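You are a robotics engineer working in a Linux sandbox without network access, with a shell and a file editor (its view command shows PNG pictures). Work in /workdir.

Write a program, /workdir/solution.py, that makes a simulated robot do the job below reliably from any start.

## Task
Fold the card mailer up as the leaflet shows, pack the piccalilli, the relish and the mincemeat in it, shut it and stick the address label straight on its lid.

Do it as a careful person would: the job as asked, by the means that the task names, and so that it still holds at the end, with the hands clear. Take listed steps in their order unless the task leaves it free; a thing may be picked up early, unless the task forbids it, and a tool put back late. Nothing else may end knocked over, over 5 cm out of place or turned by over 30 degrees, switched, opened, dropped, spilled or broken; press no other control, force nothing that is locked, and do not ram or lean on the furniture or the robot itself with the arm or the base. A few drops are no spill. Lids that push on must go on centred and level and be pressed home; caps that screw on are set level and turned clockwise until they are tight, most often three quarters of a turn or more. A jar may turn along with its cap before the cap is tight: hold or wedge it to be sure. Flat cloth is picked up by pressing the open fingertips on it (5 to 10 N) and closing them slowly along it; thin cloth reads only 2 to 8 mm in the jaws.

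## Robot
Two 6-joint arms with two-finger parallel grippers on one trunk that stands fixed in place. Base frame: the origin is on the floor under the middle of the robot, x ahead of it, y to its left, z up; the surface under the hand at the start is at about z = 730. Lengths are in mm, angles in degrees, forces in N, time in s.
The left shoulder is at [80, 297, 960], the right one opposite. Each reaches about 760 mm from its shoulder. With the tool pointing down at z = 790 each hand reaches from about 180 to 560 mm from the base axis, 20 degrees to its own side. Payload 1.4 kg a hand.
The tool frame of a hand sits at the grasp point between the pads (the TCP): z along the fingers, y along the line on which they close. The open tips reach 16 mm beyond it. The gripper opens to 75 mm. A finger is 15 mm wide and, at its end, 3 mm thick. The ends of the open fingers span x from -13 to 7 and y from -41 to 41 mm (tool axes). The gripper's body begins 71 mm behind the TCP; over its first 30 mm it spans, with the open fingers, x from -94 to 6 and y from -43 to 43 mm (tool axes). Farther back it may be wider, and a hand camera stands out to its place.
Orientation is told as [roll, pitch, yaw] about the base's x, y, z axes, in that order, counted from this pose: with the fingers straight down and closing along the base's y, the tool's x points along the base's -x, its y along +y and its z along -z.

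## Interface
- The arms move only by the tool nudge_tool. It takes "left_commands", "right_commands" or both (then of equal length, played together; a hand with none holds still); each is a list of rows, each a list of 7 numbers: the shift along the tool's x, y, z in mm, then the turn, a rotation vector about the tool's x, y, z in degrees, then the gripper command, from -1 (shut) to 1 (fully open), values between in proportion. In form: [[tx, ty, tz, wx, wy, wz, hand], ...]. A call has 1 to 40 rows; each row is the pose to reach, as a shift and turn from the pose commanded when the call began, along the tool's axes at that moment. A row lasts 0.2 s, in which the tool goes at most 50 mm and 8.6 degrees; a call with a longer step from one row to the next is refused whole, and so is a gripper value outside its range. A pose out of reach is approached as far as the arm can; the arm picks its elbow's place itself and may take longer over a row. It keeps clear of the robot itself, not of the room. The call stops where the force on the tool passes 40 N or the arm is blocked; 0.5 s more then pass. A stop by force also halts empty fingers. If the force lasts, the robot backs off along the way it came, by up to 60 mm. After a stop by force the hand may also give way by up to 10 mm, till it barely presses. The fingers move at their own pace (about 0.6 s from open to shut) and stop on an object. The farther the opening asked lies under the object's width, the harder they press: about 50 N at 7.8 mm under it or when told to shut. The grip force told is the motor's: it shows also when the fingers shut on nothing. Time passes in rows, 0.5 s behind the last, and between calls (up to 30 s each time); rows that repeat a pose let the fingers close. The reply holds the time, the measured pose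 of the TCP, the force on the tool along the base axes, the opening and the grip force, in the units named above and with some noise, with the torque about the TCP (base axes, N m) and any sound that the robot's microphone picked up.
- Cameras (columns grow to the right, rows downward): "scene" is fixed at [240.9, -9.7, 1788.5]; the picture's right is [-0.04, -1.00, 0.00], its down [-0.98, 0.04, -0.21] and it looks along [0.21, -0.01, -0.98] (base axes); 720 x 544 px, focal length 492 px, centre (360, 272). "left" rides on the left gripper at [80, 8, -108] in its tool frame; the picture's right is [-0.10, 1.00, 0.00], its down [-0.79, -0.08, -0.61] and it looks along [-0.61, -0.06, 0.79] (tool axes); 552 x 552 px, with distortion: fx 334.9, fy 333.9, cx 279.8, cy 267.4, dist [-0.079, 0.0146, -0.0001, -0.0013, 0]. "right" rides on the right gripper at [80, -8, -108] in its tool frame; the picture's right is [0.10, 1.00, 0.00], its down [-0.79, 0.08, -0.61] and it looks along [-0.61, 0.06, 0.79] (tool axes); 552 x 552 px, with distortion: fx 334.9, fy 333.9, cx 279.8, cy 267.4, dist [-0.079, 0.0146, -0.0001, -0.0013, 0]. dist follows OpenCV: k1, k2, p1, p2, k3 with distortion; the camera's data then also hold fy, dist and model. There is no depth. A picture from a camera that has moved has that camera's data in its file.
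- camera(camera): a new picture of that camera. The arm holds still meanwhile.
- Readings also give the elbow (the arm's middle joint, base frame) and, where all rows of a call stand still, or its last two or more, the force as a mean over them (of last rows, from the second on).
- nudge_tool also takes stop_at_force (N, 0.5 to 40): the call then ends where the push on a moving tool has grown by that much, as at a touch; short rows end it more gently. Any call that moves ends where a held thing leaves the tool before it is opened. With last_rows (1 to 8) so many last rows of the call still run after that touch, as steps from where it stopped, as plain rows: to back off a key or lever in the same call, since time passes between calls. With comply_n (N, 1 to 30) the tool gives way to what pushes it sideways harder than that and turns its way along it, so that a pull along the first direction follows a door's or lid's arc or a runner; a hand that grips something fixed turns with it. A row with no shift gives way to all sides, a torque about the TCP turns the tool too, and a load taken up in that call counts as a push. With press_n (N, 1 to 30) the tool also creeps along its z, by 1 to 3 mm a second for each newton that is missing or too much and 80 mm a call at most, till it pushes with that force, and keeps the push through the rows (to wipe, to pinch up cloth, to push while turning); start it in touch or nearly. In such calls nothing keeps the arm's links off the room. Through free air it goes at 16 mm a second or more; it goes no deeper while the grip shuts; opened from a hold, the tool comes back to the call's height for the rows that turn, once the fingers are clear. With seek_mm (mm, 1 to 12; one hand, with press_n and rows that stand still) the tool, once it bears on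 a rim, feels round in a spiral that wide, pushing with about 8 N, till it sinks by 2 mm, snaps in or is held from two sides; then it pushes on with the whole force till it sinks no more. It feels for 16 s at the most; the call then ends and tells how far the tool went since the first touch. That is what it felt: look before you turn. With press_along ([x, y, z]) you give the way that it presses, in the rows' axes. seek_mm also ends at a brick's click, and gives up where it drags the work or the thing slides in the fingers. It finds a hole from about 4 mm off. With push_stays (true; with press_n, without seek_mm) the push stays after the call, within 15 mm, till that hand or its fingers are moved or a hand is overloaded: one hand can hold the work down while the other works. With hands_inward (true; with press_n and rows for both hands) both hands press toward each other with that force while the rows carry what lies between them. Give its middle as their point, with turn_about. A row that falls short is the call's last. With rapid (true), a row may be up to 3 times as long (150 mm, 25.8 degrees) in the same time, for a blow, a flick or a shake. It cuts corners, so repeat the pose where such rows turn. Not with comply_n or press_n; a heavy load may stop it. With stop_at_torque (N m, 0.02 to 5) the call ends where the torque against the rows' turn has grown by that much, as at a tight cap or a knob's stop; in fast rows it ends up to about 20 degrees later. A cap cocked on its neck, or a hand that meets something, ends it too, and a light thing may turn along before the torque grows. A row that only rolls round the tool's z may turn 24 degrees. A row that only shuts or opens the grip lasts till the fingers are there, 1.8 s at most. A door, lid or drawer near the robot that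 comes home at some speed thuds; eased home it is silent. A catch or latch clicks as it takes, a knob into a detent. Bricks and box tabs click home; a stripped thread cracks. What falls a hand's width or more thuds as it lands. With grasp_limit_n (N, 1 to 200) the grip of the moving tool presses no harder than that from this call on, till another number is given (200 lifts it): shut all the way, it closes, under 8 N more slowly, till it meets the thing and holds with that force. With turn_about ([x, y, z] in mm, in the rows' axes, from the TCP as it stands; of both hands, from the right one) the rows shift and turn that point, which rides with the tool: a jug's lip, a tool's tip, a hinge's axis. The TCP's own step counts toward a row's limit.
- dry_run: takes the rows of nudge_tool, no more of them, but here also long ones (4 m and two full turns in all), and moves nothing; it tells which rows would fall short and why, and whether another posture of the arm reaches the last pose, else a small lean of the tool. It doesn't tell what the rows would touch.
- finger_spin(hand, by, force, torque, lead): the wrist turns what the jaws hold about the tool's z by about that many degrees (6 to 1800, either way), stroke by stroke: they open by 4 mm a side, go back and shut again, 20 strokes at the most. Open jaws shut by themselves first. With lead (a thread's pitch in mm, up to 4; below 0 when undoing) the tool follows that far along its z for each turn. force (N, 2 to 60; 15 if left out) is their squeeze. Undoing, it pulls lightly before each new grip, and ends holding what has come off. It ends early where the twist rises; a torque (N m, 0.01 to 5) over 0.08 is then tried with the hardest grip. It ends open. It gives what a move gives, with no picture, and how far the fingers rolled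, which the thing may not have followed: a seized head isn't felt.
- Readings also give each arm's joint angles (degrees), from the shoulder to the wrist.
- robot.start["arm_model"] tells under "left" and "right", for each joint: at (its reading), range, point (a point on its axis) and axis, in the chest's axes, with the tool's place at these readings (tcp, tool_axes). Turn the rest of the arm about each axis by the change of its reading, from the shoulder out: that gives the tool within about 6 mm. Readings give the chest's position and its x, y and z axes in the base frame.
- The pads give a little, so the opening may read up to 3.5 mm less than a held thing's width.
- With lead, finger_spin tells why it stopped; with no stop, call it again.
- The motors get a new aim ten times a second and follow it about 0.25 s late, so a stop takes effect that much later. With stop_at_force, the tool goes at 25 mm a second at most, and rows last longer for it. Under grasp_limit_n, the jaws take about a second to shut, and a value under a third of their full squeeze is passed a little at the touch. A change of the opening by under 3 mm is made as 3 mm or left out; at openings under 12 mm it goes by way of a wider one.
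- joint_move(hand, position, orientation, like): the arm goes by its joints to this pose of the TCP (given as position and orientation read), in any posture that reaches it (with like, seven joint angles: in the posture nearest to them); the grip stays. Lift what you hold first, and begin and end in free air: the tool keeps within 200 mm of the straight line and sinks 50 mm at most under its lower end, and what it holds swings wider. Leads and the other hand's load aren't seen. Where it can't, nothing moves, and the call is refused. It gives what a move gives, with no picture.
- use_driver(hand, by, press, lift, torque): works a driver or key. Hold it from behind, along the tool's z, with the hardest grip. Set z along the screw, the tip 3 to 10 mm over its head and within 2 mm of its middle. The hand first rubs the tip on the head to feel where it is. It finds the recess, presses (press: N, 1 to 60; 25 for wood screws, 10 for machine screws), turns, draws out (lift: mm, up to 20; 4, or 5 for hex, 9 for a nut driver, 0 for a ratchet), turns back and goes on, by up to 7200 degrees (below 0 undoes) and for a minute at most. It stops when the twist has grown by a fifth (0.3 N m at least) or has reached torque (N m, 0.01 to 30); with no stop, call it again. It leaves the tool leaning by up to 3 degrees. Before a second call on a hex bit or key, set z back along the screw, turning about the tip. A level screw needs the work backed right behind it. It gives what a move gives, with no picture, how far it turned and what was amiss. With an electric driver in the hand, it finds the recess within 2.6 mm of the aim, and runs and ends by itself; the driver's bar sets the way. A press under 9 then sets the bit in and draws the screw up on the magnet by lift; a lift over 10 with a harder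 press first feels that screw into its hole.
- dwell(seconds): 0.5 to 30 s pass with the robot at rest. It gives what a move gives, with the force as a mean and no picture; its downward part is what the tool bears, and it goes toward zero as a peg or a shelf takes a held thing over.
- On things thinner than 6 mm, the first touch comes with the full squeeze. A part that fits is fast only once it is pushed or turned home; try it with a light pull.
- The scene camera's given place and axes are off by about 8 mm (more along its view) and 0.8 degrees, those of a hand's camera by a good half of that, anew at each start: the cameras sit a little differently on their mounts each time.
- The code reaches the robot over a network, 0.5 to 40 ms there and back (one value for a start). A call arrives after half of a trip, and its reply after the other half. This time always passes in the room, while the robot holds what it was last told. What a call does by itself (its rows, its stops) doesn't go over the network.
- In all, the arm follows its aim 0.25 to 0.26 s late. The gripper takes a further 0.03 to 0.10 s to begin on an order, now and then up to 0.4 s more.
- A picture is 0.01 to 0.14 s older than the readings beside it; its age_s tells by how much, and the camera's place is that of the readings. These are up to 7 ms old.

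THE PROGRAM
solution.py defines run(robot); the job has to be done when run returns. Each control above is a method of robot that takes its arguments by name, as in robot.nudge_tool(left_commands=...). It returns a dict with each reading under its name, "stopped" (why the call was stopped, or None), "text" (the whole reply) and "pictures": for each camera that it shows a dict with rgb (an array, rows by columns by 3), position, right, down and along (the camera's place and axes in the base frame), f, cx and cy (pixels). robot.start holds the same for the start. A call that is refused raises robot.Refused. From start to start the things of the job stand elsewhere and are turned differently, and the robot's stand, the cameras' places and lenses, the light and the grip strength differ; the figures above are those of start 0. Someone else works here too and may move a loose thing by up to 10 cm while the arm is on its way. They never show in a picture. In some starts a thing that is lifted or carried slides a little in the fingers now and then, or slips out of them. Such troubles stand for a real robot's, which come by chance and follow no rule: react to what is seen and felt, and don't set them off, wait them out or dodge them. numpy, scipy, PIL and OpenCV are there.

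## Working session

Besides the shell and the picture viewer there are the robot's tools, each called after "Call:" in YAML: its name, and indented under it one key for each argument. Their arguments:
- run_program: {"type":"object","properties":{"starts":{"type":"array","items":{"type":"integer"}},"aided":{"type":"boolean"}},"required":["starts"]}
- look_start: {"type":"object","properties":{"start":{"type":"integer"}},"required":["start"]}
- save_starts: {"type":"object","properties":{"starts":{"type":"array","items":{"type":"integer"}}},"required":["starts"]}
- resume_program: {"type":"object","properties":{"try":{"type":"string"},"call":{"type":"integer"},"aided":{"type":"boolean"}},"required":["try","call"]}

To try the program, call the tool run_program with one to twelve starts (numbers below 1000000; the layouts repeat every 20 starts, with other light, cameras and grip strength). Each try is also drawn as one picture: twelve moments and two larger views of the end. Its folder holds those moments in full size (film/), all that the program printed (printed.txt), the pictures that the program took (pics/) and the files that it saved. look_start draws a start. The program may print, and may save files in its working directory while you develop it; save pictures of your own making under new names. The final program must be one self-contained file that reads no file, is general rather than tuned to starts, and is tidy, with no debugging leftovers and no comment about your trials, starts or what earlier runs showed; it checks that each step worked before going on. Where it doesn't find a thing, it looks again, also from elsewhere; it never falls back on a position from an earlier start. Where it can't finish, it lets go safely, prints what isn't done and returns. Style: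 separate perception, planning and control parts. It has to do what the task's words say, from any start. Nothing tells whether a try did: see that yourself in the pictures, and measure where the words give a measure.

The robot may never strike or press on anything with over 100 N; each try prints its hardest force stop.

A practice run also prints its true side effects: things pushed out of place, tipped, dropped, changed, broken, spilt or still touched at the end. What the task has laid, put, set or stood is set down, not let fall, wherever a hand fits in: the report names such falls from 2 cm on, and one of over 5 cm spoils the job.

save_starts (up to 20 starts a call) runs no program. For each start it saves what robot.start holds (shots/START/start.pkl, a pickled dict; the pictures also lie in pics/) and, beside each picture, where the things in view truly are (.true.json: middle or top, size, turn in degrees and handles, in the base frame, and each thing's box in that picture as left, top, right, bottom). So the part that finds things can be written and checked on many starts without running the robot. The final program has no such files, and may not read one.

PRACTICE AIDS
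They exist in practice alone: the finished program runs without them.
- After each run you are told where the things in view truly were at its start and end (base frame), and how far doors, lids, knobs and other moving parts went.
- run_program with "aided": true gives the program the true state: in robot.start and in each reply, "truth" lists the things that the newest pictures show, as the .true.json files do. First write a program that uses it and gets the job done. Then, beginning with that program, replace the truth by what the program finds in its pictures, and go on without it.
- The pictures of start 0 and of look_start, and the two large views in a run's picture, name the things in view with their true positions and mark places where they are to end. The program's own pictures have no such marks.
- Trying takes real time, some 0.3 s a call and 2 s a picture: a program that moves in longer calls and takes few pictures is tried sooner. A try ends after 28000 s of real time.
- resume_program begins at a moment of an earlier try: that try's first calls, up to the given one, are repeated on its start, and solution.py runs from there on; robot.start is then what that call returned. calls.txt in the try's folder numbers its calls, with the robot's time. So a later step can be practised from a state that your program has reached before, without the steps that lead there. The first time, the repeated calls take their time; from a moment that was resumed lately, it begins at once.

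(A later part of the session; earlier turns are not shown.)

Call:
run_program:
  starts: [6]
  aided: true

```text
start 6: the program ran to its end; ended at 16 s after 20 calls; force stops 0; side effects: none; picture: runs/003_start6/film.png
truly, at the start (base frame, mm): card mailer middle [386.0, -10.0, 740.0], turned -91.0 degrees; piccalilli middle [323.0, 312.0, 758.0], turned 46.0 degrees; card mailer inside top [390.0, -10.0, 742.0], turned -91.0 degrees; relish middle [481.0, 329.0, 758.0], turned -91.0 degrees; mincemeat middle [629.0, 330.0, 758.0], turned 54.0 degrees; address label middle [499.0, -346.0, 814.0], turned -91.0 degrees; label feeder middle [551.0, -347.0, 776.0], turned -91.0 degrees; card mailer right inner wall middle [384.0, -187.0, 740.0], turned to -0.0 degrees (shut 90.0, open 0.0); card mailer right wall top middle [385.0, -158.0, 740.0], turned to -0.0 degrees (shut 90.0, open 0.0); card mailer right front ear middle [308.0, -119.0, 740.0], turned to -0.0 degrees (shut 90.0, open 0.0); card mailer right outer wall middle [385.0, -128.0, 740.0], turned to 0.0 degrees (shut 90.0, open 0.0); card mailer right back ear middle [462.0, -121.0, 740.0], turned to 0.0 degrees (shut 90.0, open 0.0); card mailer right lid wing middle [540.0, -110.0, 740.0], turned to 0.0 degrees (shut 90.0, open 0.0)
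truly, at the end (base frame, mm): card mailer middle [386.0, -10.0, 740.0], turned -91.0 degrees; piccalilli middle [323.0, 312.0, 758.0], turned 46.0 degrees; card mailer inside top [390.0, -10.0, 742.0], turned -91.0 degrees; mincemeat middle [629.0, 330.0, 758.0], turned 54.0 degrees; address label middle [499.0, -346.0, 814.0], turned -91.0 degrees; card mailer right inner wall middle [384.0, -187.0, 740.0], turned to -0.0 degrees (shut 90.0, open 0.0); card mailer right wall top middle [385.0, -158.0, 740.0], turned to -0.0 degrees (shut 90.0, open 0.0); card mailer right front ear middle [308.0, -119.0, 740.0], turned to -0.0 degrees (shut 90.0, open 0.0); card mailer right outer wall middle [385.0, -128.0, 740.0], turned to 0.0 degrees (shut 90.0, open 0.0); label feeder middle [551.0, -347.0, 776.0], turned -91.0 degrees; card mailer right back ear middle [462.0, -121.0, 740.0], turned to 0.0 degrees (shut 90.0, open 0.0); card mailer right lid wing middle [540.0, -110.0, 740.0], turned to 0.0 degrees (shut 90.0, open 0.0); card mailer front wall middle [308.0, -9.0, 740.0], turned to 0.0 degrees (shut 90.0, open 0.0); parcel project board middle [453.0, -11.0, 734.0], turned -91.0 degrees; card mailer back wall middle [464.0, -11.0, 740.0], turned to -0.0 degrees (shut 90.0, open 0.0); card mailer left inner wall middle [387.0, 166.0, 740.0], turned to -0.0 degrees (shut 90.0, open 0.0)
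truly, parts that move: card mailer right inner wall turns from 90 (shut) to 0 (open) degrees: -0 at the start, -0 to -0 on the way, -0 at the end; card mailer right wall top turns from 90 (shut) to 0 (open) degrees: -0 at the start, -0 to -0 on the way, -0 at the end; card mailer right front ear turns from 90 (shut) to 0 (open) degrees: -0 at the start, -0 to -0 on the way, -0 at the end; card mailer right outer wall turns from 90 (shut) to 0 (open) degrees: 0 at the start, 0 to 0 on the way, 0 at the end; card mailer right back ear turns from 90 (shut) to 0 (open) degrees: 0 at the start, 0 to 0 on the way, 0 at the end; card mailer right lid wing turns from 90 (shut) to 0 (open) degrees: 0 at the start, 0 to 0 on the way, 0 at the end; card mailer left inner wall turns from 90 (shut) to 0 (open) degrees: -0 at the start, -0 to -0 on the way, -0 at the end; card mailer left wall top turns from 90 (shut) to 0 (open) degrees: -0 at the start, -0 to -0 on the way, -0 at the end
.0], "now": -0.0, "shut_open": [90.0, 0.0]}, {"name": "card mailer right front ear", "centre": [308.0, -119.0, 740.0], "handles": [[312.0, -136.0, 740.0]], "moves": "turns", "axis": [-1.0, 0.01, 0.0], "pivot": [306.0, -97.0, 740.0], "now": -0.0, "shut_open": [90.0, 0.0]}, {"name": "card mailer right inner wall", "centre": [384.0, -187.0, 740.0], "handles": [[384.0, -205.0, 740.0]], "moves": "turns", "axis": [-1.0, 0.01, 0.0], "pivot": [385.0, -161.0, 740.0], "now": -0.0, "shut_open": [90.0, 0.0]}, {"name": "parcel project board", "centre": [453.0, -11.0, 734.0], "size": [860.0, 395.0, 9.0], "yaw": -91.0, "tilt": 0, "foot_top_z": [730.0, 739.0]}, {"name": "card mailer front wall", "centre": [308.0, -9.0, 740.0], "moves": "turns", "axis": [0.01, 1.0, 0.0], "pivot": [334.0, -10.0, 740.0], "now": 0.0,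 "shut_open": [90.0, 0.0]}, {"name": "card mailer right lid wing", "centre": [540.0, -110.0, 740.0], "handles": [[551.0, -127.0, 740.0]], "moves": "turns", "axis": [-1.0, 0.01, 0.0], "pivot": [538.0, -91.0, 740.0], "now": 0.0, "shut_open": [90.0, 0.0]}, {"name": "card mailer lid", "centre": [540.0, -12.0, 740.0], "moves": "turns", "axis": [-0.01, -1.0, 0.0], "pivot": [490.0, -11.0, 740.0], "now": -0.0, "shut_open": [90.0, 0.0]}]
right [530, -10, 950] [0, 20, 0] -> [400.9, -81.2, 973.4] [1.0, -0.9, 0.3] [-6.3, -3.0, -1.6] [29.5, 40.4, 0.0, 51.1, 87.2, 89.6, 29.2] None [] 0.8 6.1
right [600, -10, 950] [0, -25, 0] -> [462.2, -86.3, 980.3] [0.2, -41.1, -0.5] [6.3, 4.6, 2.1] [33.3, 16.5, 0.0, 91.6, 35.9, 111.3, 26.7] None [] 2.18 8.0
right [330, -10, 860] [0, 0, 0] -> [251.4, -86.3, 821.3] [-0.6, -20.7, 0.9] [0.5, 0.2, 2.7] [51.1, 9.1, 0.0, 133.0, 24.8, 106.2, 48.4] None [] 2.71 10.6
right [330, -150, 800] [0, 0, 0] -> [253.4, -142.3, 789.3] [-1.1, -19.3, -0.7] [2.5, 4.1, -1.1] [41.9, 8.0, 0.0, 144.2, 14.1, 103.8, 41.1] None [] 1.28 11.8
right [330, -150, 900] [0, 0, 0] -> [224.3, -136.6, 879.7] [1.6, -20.5, 0.1] [0.8, -1.7, -2.5] [47.1, -12.4, 0.0, 138.5, 38.4, 103.8, 44.9] None [] 1.49 13.2
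right [400, -345, 850] [0, -20, 0] -> [301.1, -336.7, 862.6] [0.3, -38.8, -2.8] [-0.1, 0.4, 3.4] [-11.3, -25.3, 0.0, 157.7, 9.1, 84.4, -6.7] None [] 2.25 15.3
right [400, -345, 820] [0, -45, 0] -> [304.4, -335.3, 850.9] [0.6, -45.4, -1.0] [4.1, 1.4, 0.5] [-12.7, -26.5, 0.0, 165.3, -3.5, 81.1, -8.3] None [] 1.08 16.2
right hand would fall short: row 1, 2 (row 1: the arm would meet the robot's body; short by 40.0 mm and 0.0 degrees; no clear posture reaches the last pose from here)
```

```bash
cd /workdir/runs/003_start6; ls . pics film; cut -c1-330 printed.txt; cut -c1-250 calls.txt | head -8
```

```text
.:
calls.txt
film
film.png
pics
printed.txt
solution.py

film:
00_0s.png
01_0s.png
02_5s.png
03_5s.png
04_11s.png
05_11s.png
06_16s.png
07_16s.png
08_16s.png
09_16s.png
10_16s.png
11_16s.png

pics:
000_left.json
000_left.png
000_right.json
000_right.png
000_scene.json
000_scene.png
003_right.json
003_right.png
006_right.json
006_right.png
008_right.json
008_right.png
010_right.json
010_right.png
013_right.json
013_right.png
015_right.json
015_right.png
018_right.json
018_right.png
021_right.json
021_right.png
022_scene.json
022_scene.png
/workdir/runs/003_start6 ['.link', 'solution.py', 'printed.txt', 'pics'] True 3.13.15 (main, Aug  5 2026, 12:25:43) [GCC 15.3.0] 2
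['Refused', 'start']
[{"name": "card mailer", "centre": [386.0, -10.0, 740.0], "size": [181.0, 103.0, 3.0], "yaw": -91.0, "tilt": 0, "foot_top_z": [739.0, 742.0]}, {"name": "piccalilli", "centre": [323.0, 312.0, 758.0], "size": [42.0, 42.0, 38.0], "yaw": 46.0, "tilt": 0, "foot_top_z": [739.0, 777.0]}, {"name": "card mailer inside", "top": [390.0, -1
left [300, 450, 980] [0, 0, 0] -> [297.2, 452.2, 986.3] [0.1, -0.5, -0.9] [-0.3, 0.7, 1.3] [-28.4, 9.8, 0.0, 92.4, 77.3, 89.9, -29.3] None [] 1.64 1.4
time: 1.4
left_position: [297.2, 452.2, 986.3]
left_orientation: [0.1, -0.5, -0.9]
left_ft_force: [-0.3, 0.7, 1.3]
left_moment: [-0.01, 0.09, -0.05]
left_width: 74.9
left_grip_force: 0.1
left_joint angles: [-28.4, 9.8, 0.0, 92.4, 77.3, 89.9, -29.3]
left_elbow: [117.1, 331.1, 1219.9]
right_position: [288.5, -421.1, 952.3]
right_orientation: [-0.4, 0.8, -0.6]
right_ft_force: [0.6, -0.1, -0.7]
right_moment: [0.0, -0.05, 0.0]
right_width: 74.9
right_grip_force: 0.0
right_joint angles: [-23.7, 6.6, 0.0, 104.0, 70.0, 90.6, -23.2]
right_elbow: [106.1, -320.1, 1222.0]
left joints allow a turn about the tool's z of: [90.0, -150.0]
chest position: [0.2, -0.1, 960.0]
chest axes: [[1.0, 0.0, 0.0], [0.0, 1.0, 0.0], [0.0, 0.0, 1.0]]
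dict_keys(['stopped', 'text', 'time', 'left_position', 'left_orientation', 'left_ft_force', 'left_moment', 'left_width', 'left_grip_force', 'left_joint angles', 'left_elbow', 'right_position', 'right_orientation', 'right_ft_force', 'right_moment', 'right_width', 'right_grip_force', 'right_joint angles', 'right_elbow', "left join
right [420, -10, 980] [0, 0, 0] -> [396.2, -82.1, 975.7] [1.0, -1.0, 0.7] [-9.9, -6.7, -5.0] [29.7, 38.9, 0.0, 53.2, 86.6, 89.6, 29.0] None [] 3.28 4.5
taken
[{"name": "card mailer", "centre": [386.0, -10.0, 740.0], "size": [181.0, 103.0, 3.0], "yaw": -91.0, "tilt": 0, "foot_top_z": [739.0, 742.0]}, {"name": "piccalilli", "centre": [323.0, 312.0, 758.0], "size": [42.0, 42.0, 38.0], "yaw": 46.0, "tilt": 0, "foot_top_z": [739.0, 777.0]}, {"name": "card mailer inside", "top": [390.0, -1
right [530, -10, 950] [0, 0, 0] -> [400.9, -81.3, 973.4] [0.9, -0.9, 0.3] [-6.0, -2.9, -2.6] [29.5, 40.4, 0.0, 51.1, 87.3, 89.6, 29.2] None [] 0.8 5.3
[{"name": "card mailer", "centre": [386.0, -10.0, 740.0], "size": [181.0, 103.0, 3.0], "yaw": -91.0, "tilt": 0, "foot_top_z": [739.0, 742.0]}, {"name": "piccalilli", "centre": [323.0, 312.0, 758.0], "size": [42.0, 42.0, 38.0], "yaw": 46.0, "tilt": 0, "foot_top_z": [739.0, 777.0]}, {"name": "card mailer inside", "top": [390.0, -1
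right [530, -10, 950] [0, 20, 0] -> [400.9, -81.2, 973.4] [1.0, -0.9, 0.3] [-6.3, -3.0, -1.6] [29.5, 40.4, 0.0, 51.1, 87.2, 89.6, 29.2] None [] 0.8 6.1
right [600, -10, 950] [0, -25, 0] -> [462.2, -86.3, 980.3] [0.2, -41.1, -0.5] [6.3, 4.6, 2.1] [33.3, 16.5, 0.0, 91.6, 35.9, 111.3, 26.7] None [] 2.18 8.0
right [330, -10, 860] [0, 0, 0] -> [251.4, -86.3, 821.3] [-0.6, -20.7, 0.9] [0.5, 0.2, 2.7] [51.1, 9.1, 0.0, 133.0, 24.8, 106.2, 48.4] None [] 2.71 10.6
right [330, -150, 800] [0, 0, 0] -> [253.4, -142.3, 789.3] [-1.1, -19.3, -0.7] [2.5, 4.1, -1.1] [41.9, 8.0, 0.0, 144.2, 14.1, 103.8, 41.1] None [] 1.28 11.8
right [330, -150, 900] [0, 0, 0] -> [224.3, -136.6, 879.7] [1.6, -20.5, 0.1] [0.8, -1.7, -2.5] [47.1, -12.4, 0.0, 138.5, 38.4, 103.8, 44.9] None [] 1.49 13.2
right [400, -345, 850] [0, -20, 0] -> [301.1, -336.7, 862.6] [0.3, -38.8, -2.8] [-0.1, 0.4, 3.4] [-11.3, -25.3, 0.0, 157.7, 9.1, 84.4, -6.7] None [] 2.25 15.3
right [400, -345, 820] [0, -45, 0] -> [304.4, -335.3, 850.9] [0.6, -45.4, -1.0] [4.1, 1.4, 0.5] [-12.7, -26.5, 0.0, 165.3, -3.5, 81.1, -8.3] None [] 1.08 16.2
right hand would fall short: row 1, 2 (row 1: the arm would meet the robot's body; short by 40.0 mm and 0.0 degrees; no clear posture reaches the last pose from here)
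1 1.4 s nudge_tool
2 4.5 s nudge_tool
3 4.6 s camera
4 5.3 s nudge_tool
5 5.3 s camera
6 6.1 s nudge_tool
7 6.1 s camera
8 8.0 s nudge_tool
```

View /workdir/runs/003_start6/film.png

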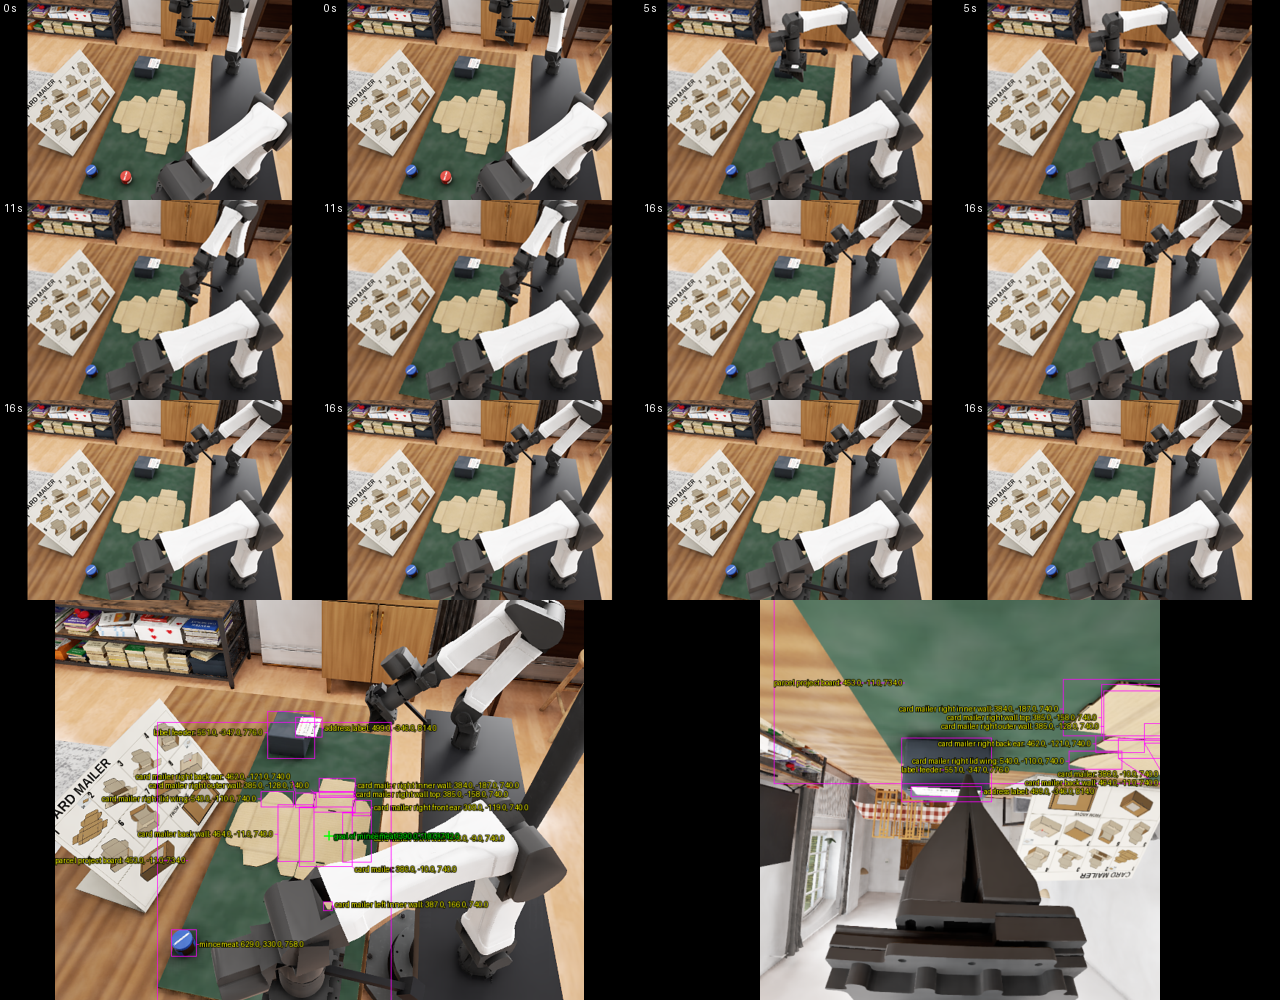

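```bash
cd /workdir; pip list 2>/dev/null | head -30; which gcc g++ cc; python3 -c "
from PIL import Image
W=Image.new('RGB',(552*3,552*2))
for j,n in enumerate(['003','010','013','015','018','021']):
    W.paste(Image.open(f'runs/003_start6/pics/{n}_right.png'),((j%3)*552,(j//3)*552))
W.save('v/a.png')"
```

```text
which: no gcc in (/usr/local/sbin:/usr/local/bin:/usr/sbin:/usr/bin:/sbin:/bin)
which: no g++ in (/usr/local/sbin:/usr/local/bin:/usr/sbin:/usr/bin:/sbin:/bin)
which: no cc in (/usr/local/sbin:/usr/local/bin:/usr/sbin:/usr/bin:/sbin:/bin)
```

View /workdir/v/a.png

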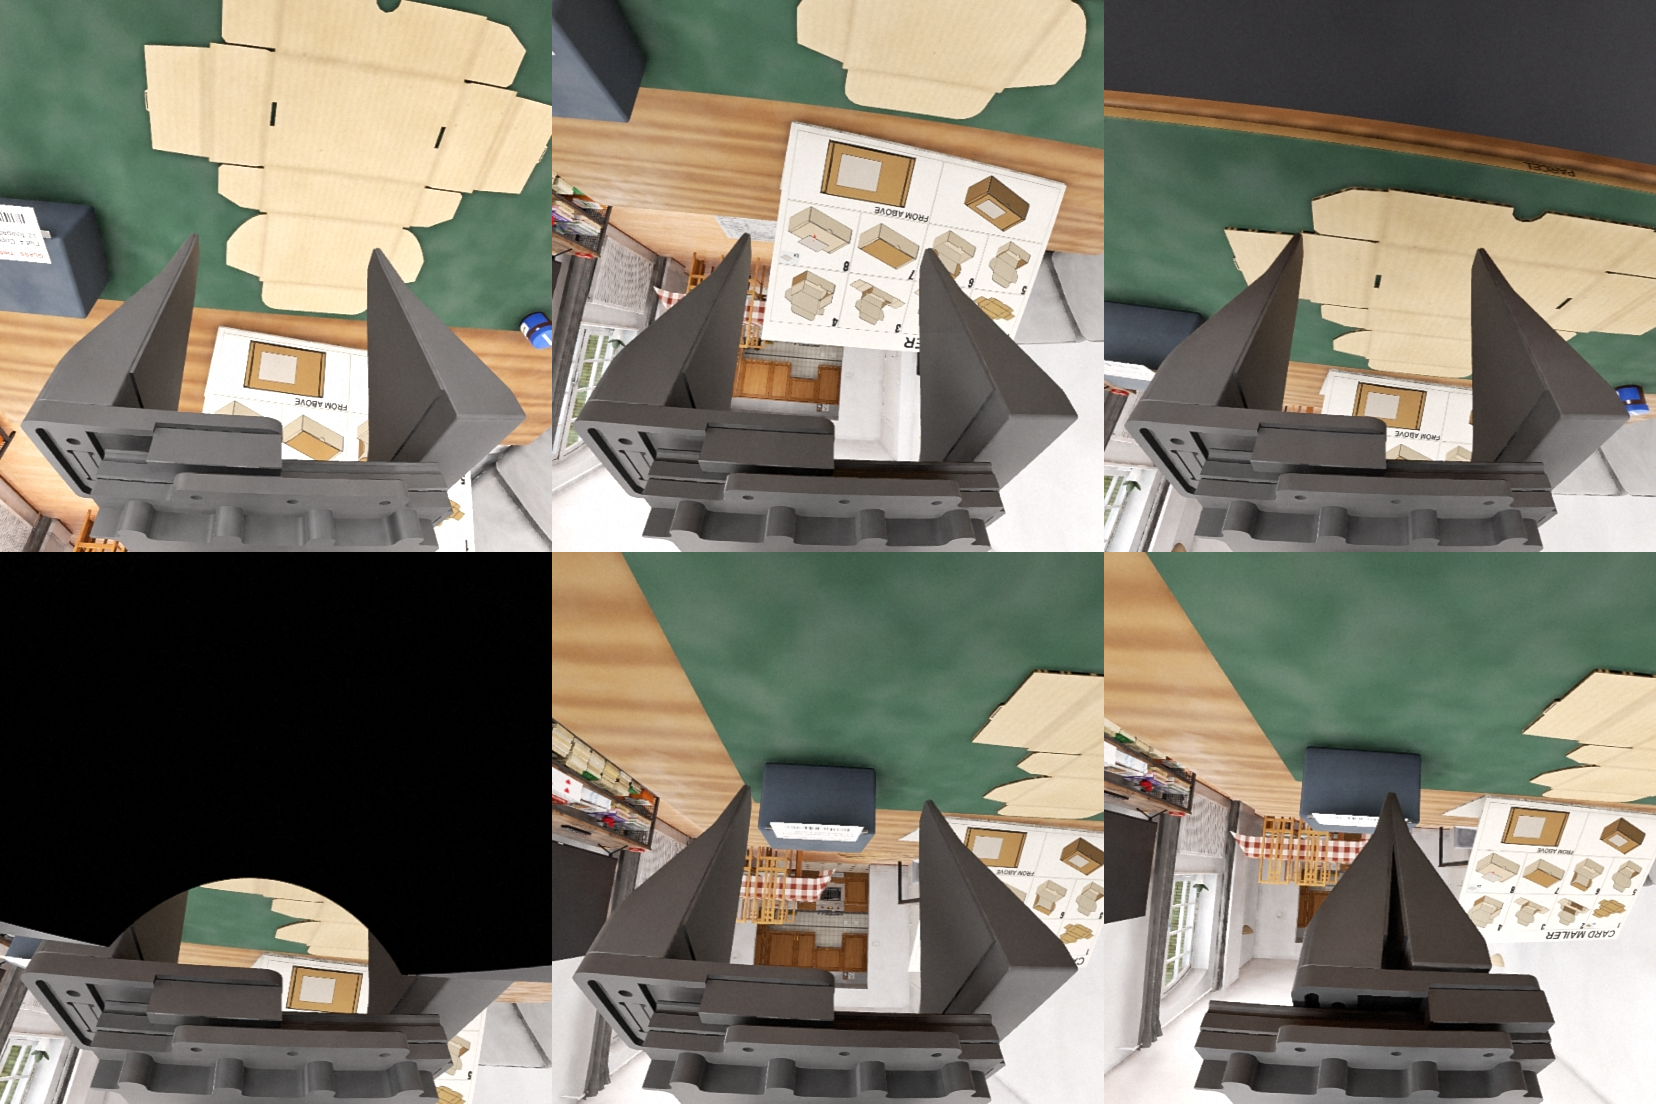

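```bash
cd /workdir; cat > dev.py <<'E'
import json,pickle,numpy as np,cv2
from PIL import Image
from scipy.spatial.transform import Rotation as Rot
np.set_printoptions(suppress=True,precision=2,linewidth=200)
def load(p):
    d=json.load(open(p+'.json')); d={k:(np.array(v) if isinstance(v,list) else v) for k,v in d.items()}
    d['rgb']=np.array(Image.open(p+'.png').convert('RGB')); return d
def KD(d): return np.array([[d['f'],0,d['cx']],[0,d.get('fy',d['f']),d['cy']],[0,0,1.]]),np.array(d.get('dist',np.zeros(5)),float)
def sheet(paths,out,cols=3,size=None):
    ims=[Image.open(p).convert('RGB') if isinstance(p,str) else Image.fromarray(p) for p in paths]
    if size: ims=[i.resize((size,int(size*i.height/i.width)),Image.LANCZOS) for i in ims]
    w=max(i.width for i in ims);h=max(i.height for i in ims)
    W=Image.new('RGB',(w*min(cols,len(ims)),h*((len(ims)+cols-1)//cols)))
    for j,i in enumerate(ims): W.paste(i,((j%cols)*w,(j//cols)*h))
    W.save(out)
E
cat > t.py <<'E'
from dev import *
d=load('shots/2/pics/000_right'); K,D=KD(d)
Image.fromarray(d['rgb']).crop((100,10,552,350)).resize((452*4,340*4),Image.BICUBIC).save('v/a.png')
E
python3 t.py
```

```text
(no output)
```

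View /workdir/v/a.png

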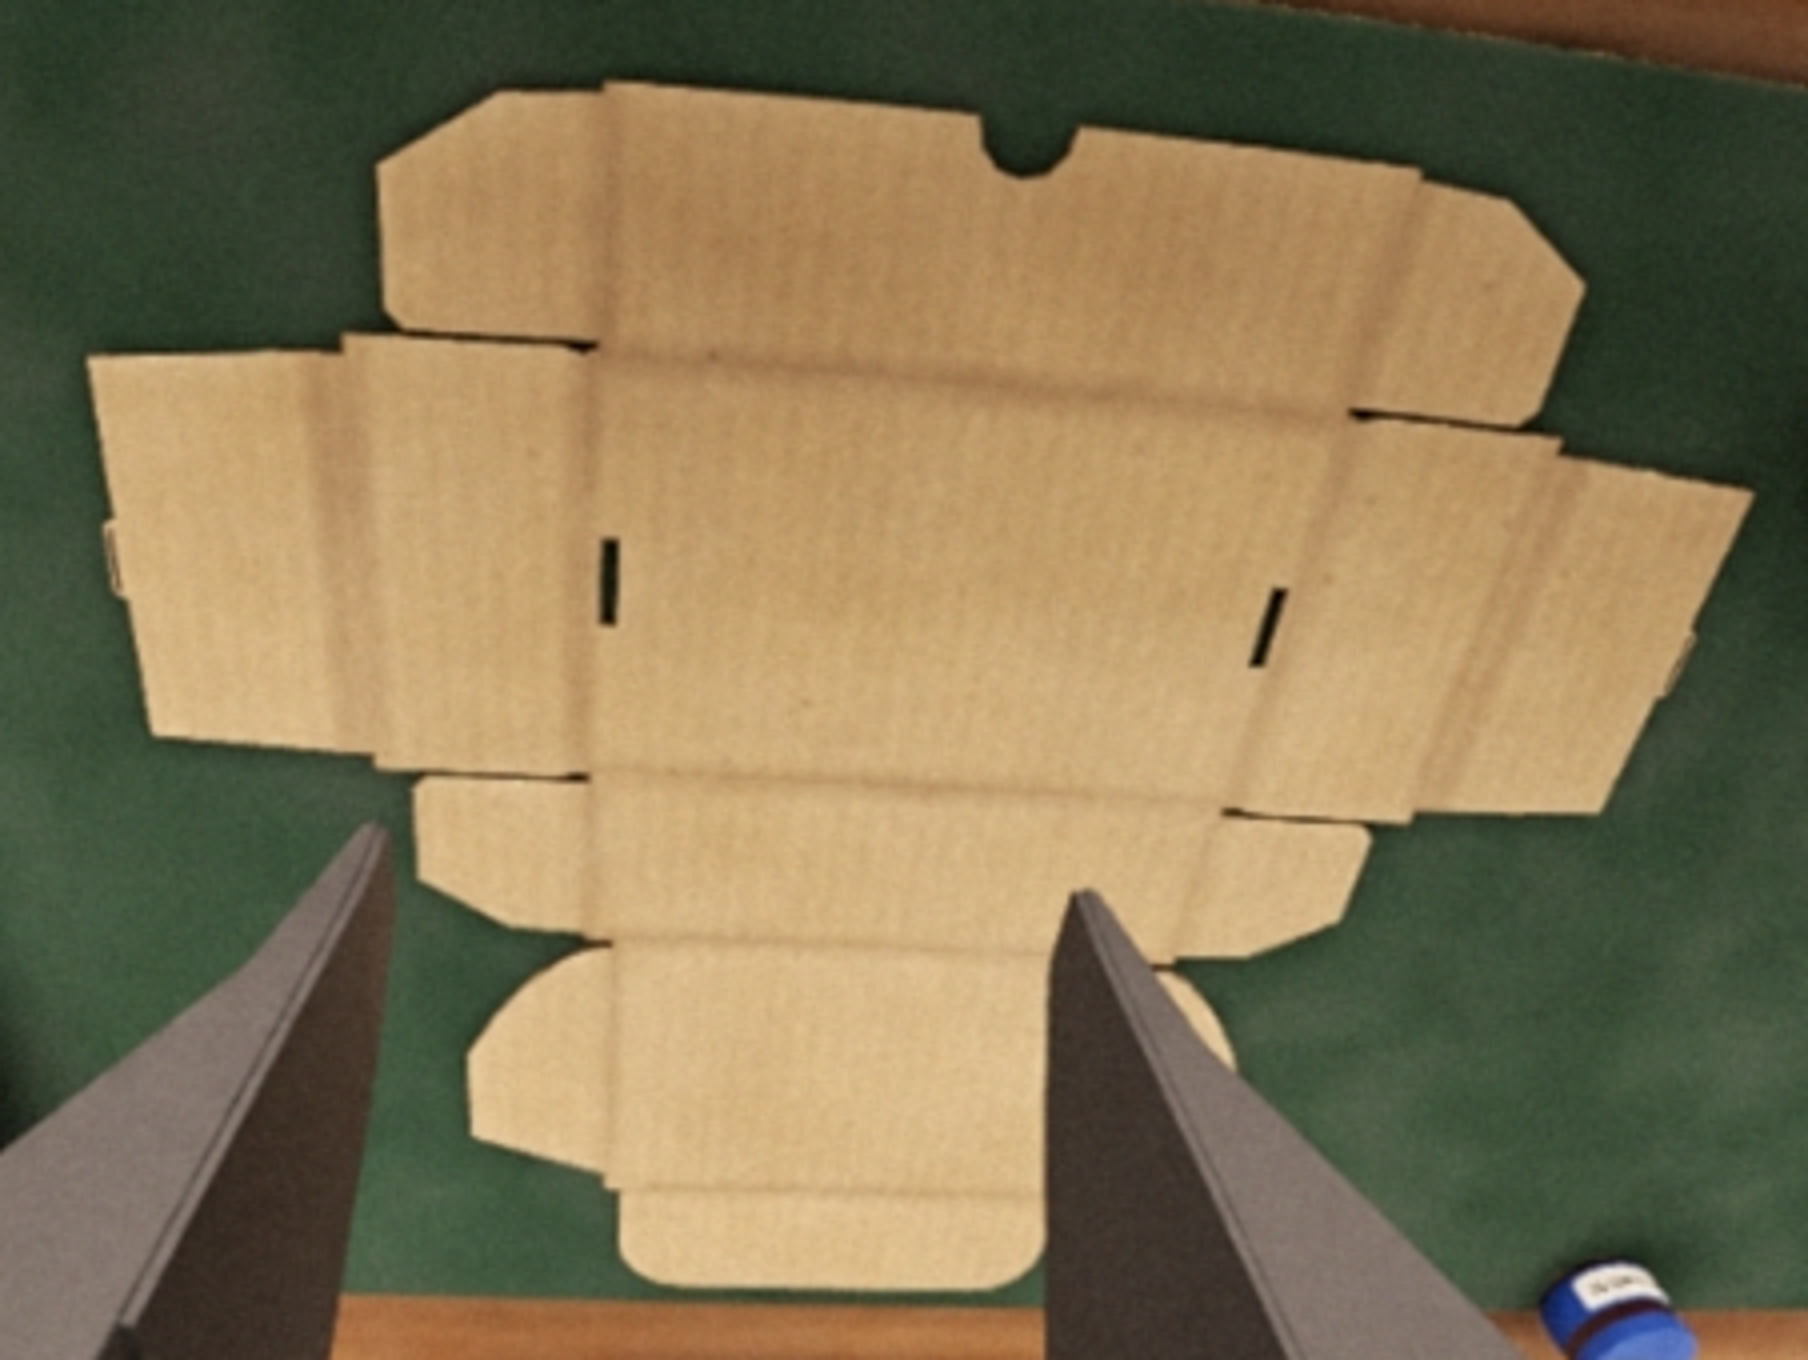

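```bash
cd /workdir; cat > t.py <<'E'
from dev import *
from scipy.optimize import least_squares
d=load('shots/2/pics/000_right'); K,D=KD(d)
pairs={'fw':((604,80),(1422,170)),'e1':((498,92),(1508,199)),'e2':((377,165),(1585,287)),'ow':((342,334),(1561,438)),'iw':((88,355),(1754,492)),'iwb':((153,736),(1602,812)),'owb':((376,769),(1410,824)),'be2':((419,880),(1339,921)),'s1':((610,539),(1279,589)),'s2':((608,626),(1258,667))}
names=list(pairs)
uv=np.array([pairs[n] for n in names],float)/4+[99.5,9.5]
init=dict(fw=(-104,87),e1=(-102,110),e2=(-85,132),ow=(-52,143.8),iw=(-45,202),iwb=(45,202),owb=(52,143.8),be2=(85,132),s1=(-10,83),s2=(10,83))
R=np.array([d['right'],d['down'],d['along']]); C=d['position']-[347,-30,742]
def res(x):
    P=x[6:].reshape(-1,2); X=np.array([[[p[0],-p[1],0],[p[0],p[1],0]] for p in P]).reshape(-1,3)
    q=cv2.projectPoints(X,x[:3],x[3:6],K,D)[0].reshape(-1,2,2)
    i=names.index
    return np.r_[(q-uv).ravel(),10*(P[i('ow'),1]-143.8),10*(P[i('owb'),1]-143.8),10*(P[i('ow'),0]+P[i('owb'),0]),10*(P[i('iw'),1]-P[i('iwb'),1]),10*(P[i('iw'),0]+P[i('iwb'),0])]
x0=np.r_[Rot.from_matrix(R).as_rotvec(),-R@C,np.array([init[n] for n in names]).ravel()]
s=least_squares(res,x0);x=s.x
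print(np.abs(s.fun).max()); print(dict(zip(names,x[6:].reshape(-1,2))))
R2=Rot.from_rotvec(x[:3]).as_matrix(); print(-R2.T@x[3:6],C, Rot.from_matrix(R2.T@R).as_rotvec(degrees=True))
S=4
ys=np.arange(220,-220,-1/S); xs=np.arange(270,-120,-1/S)
Y,X=np.meshgrid(ys,xs)
q=cv2.projectPoints(np.stack([X,Y,0*X],-1).reshape(-1,3),x[:3],x[3:6],K,D)[0].reshape(*X.shape,2).astype('f4')
im=cv2.remap(d['rgb'],q[...,0],q[...,1],cv2.INTER_CUBIC)
for v in range(-220,221,20):
    cv2.line(im,((220-v)*S,0),((220-v)*S,9999),(0,255,255),1); cv2.putText(im,str(v),((220-v)*S+2,12),0,.45,(255,255,255))
for v in range(-120,271,20):
    cv2.line(im,(0,(270-v)*S),(9999,(270-v)*S),(0,255,255),1); cv2.putText(im,str(v),(1720,(270-v)*S-2),0,.45,(255,255,255))
Image.fromarray(im[:,700:]).save('v/a.png')
E
python3 t.py
```

```text
0.48450396413545604
{'fw': array([-104.02,   87.96]), 'e1': array([-100.68,  109.48]), 'e2': array([-85.86, 134.76]), 'ow': array([-52.79, 143.8 ]), 'iw': array([-45.73, 201.  ]), 'iwb': array([ 45.73, 201.  ]), 'owb': array([ 52.8, 143.8]), 'be2': array([ 86.25, 134.22]), 's1': array([-10.28,  83.86]), 's2': array([10.81, 84.17])}
[-105.91  -77.79  324.89] [-109.4  -77.3  321.2] [ 1.34  1.16 -1.86]
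```

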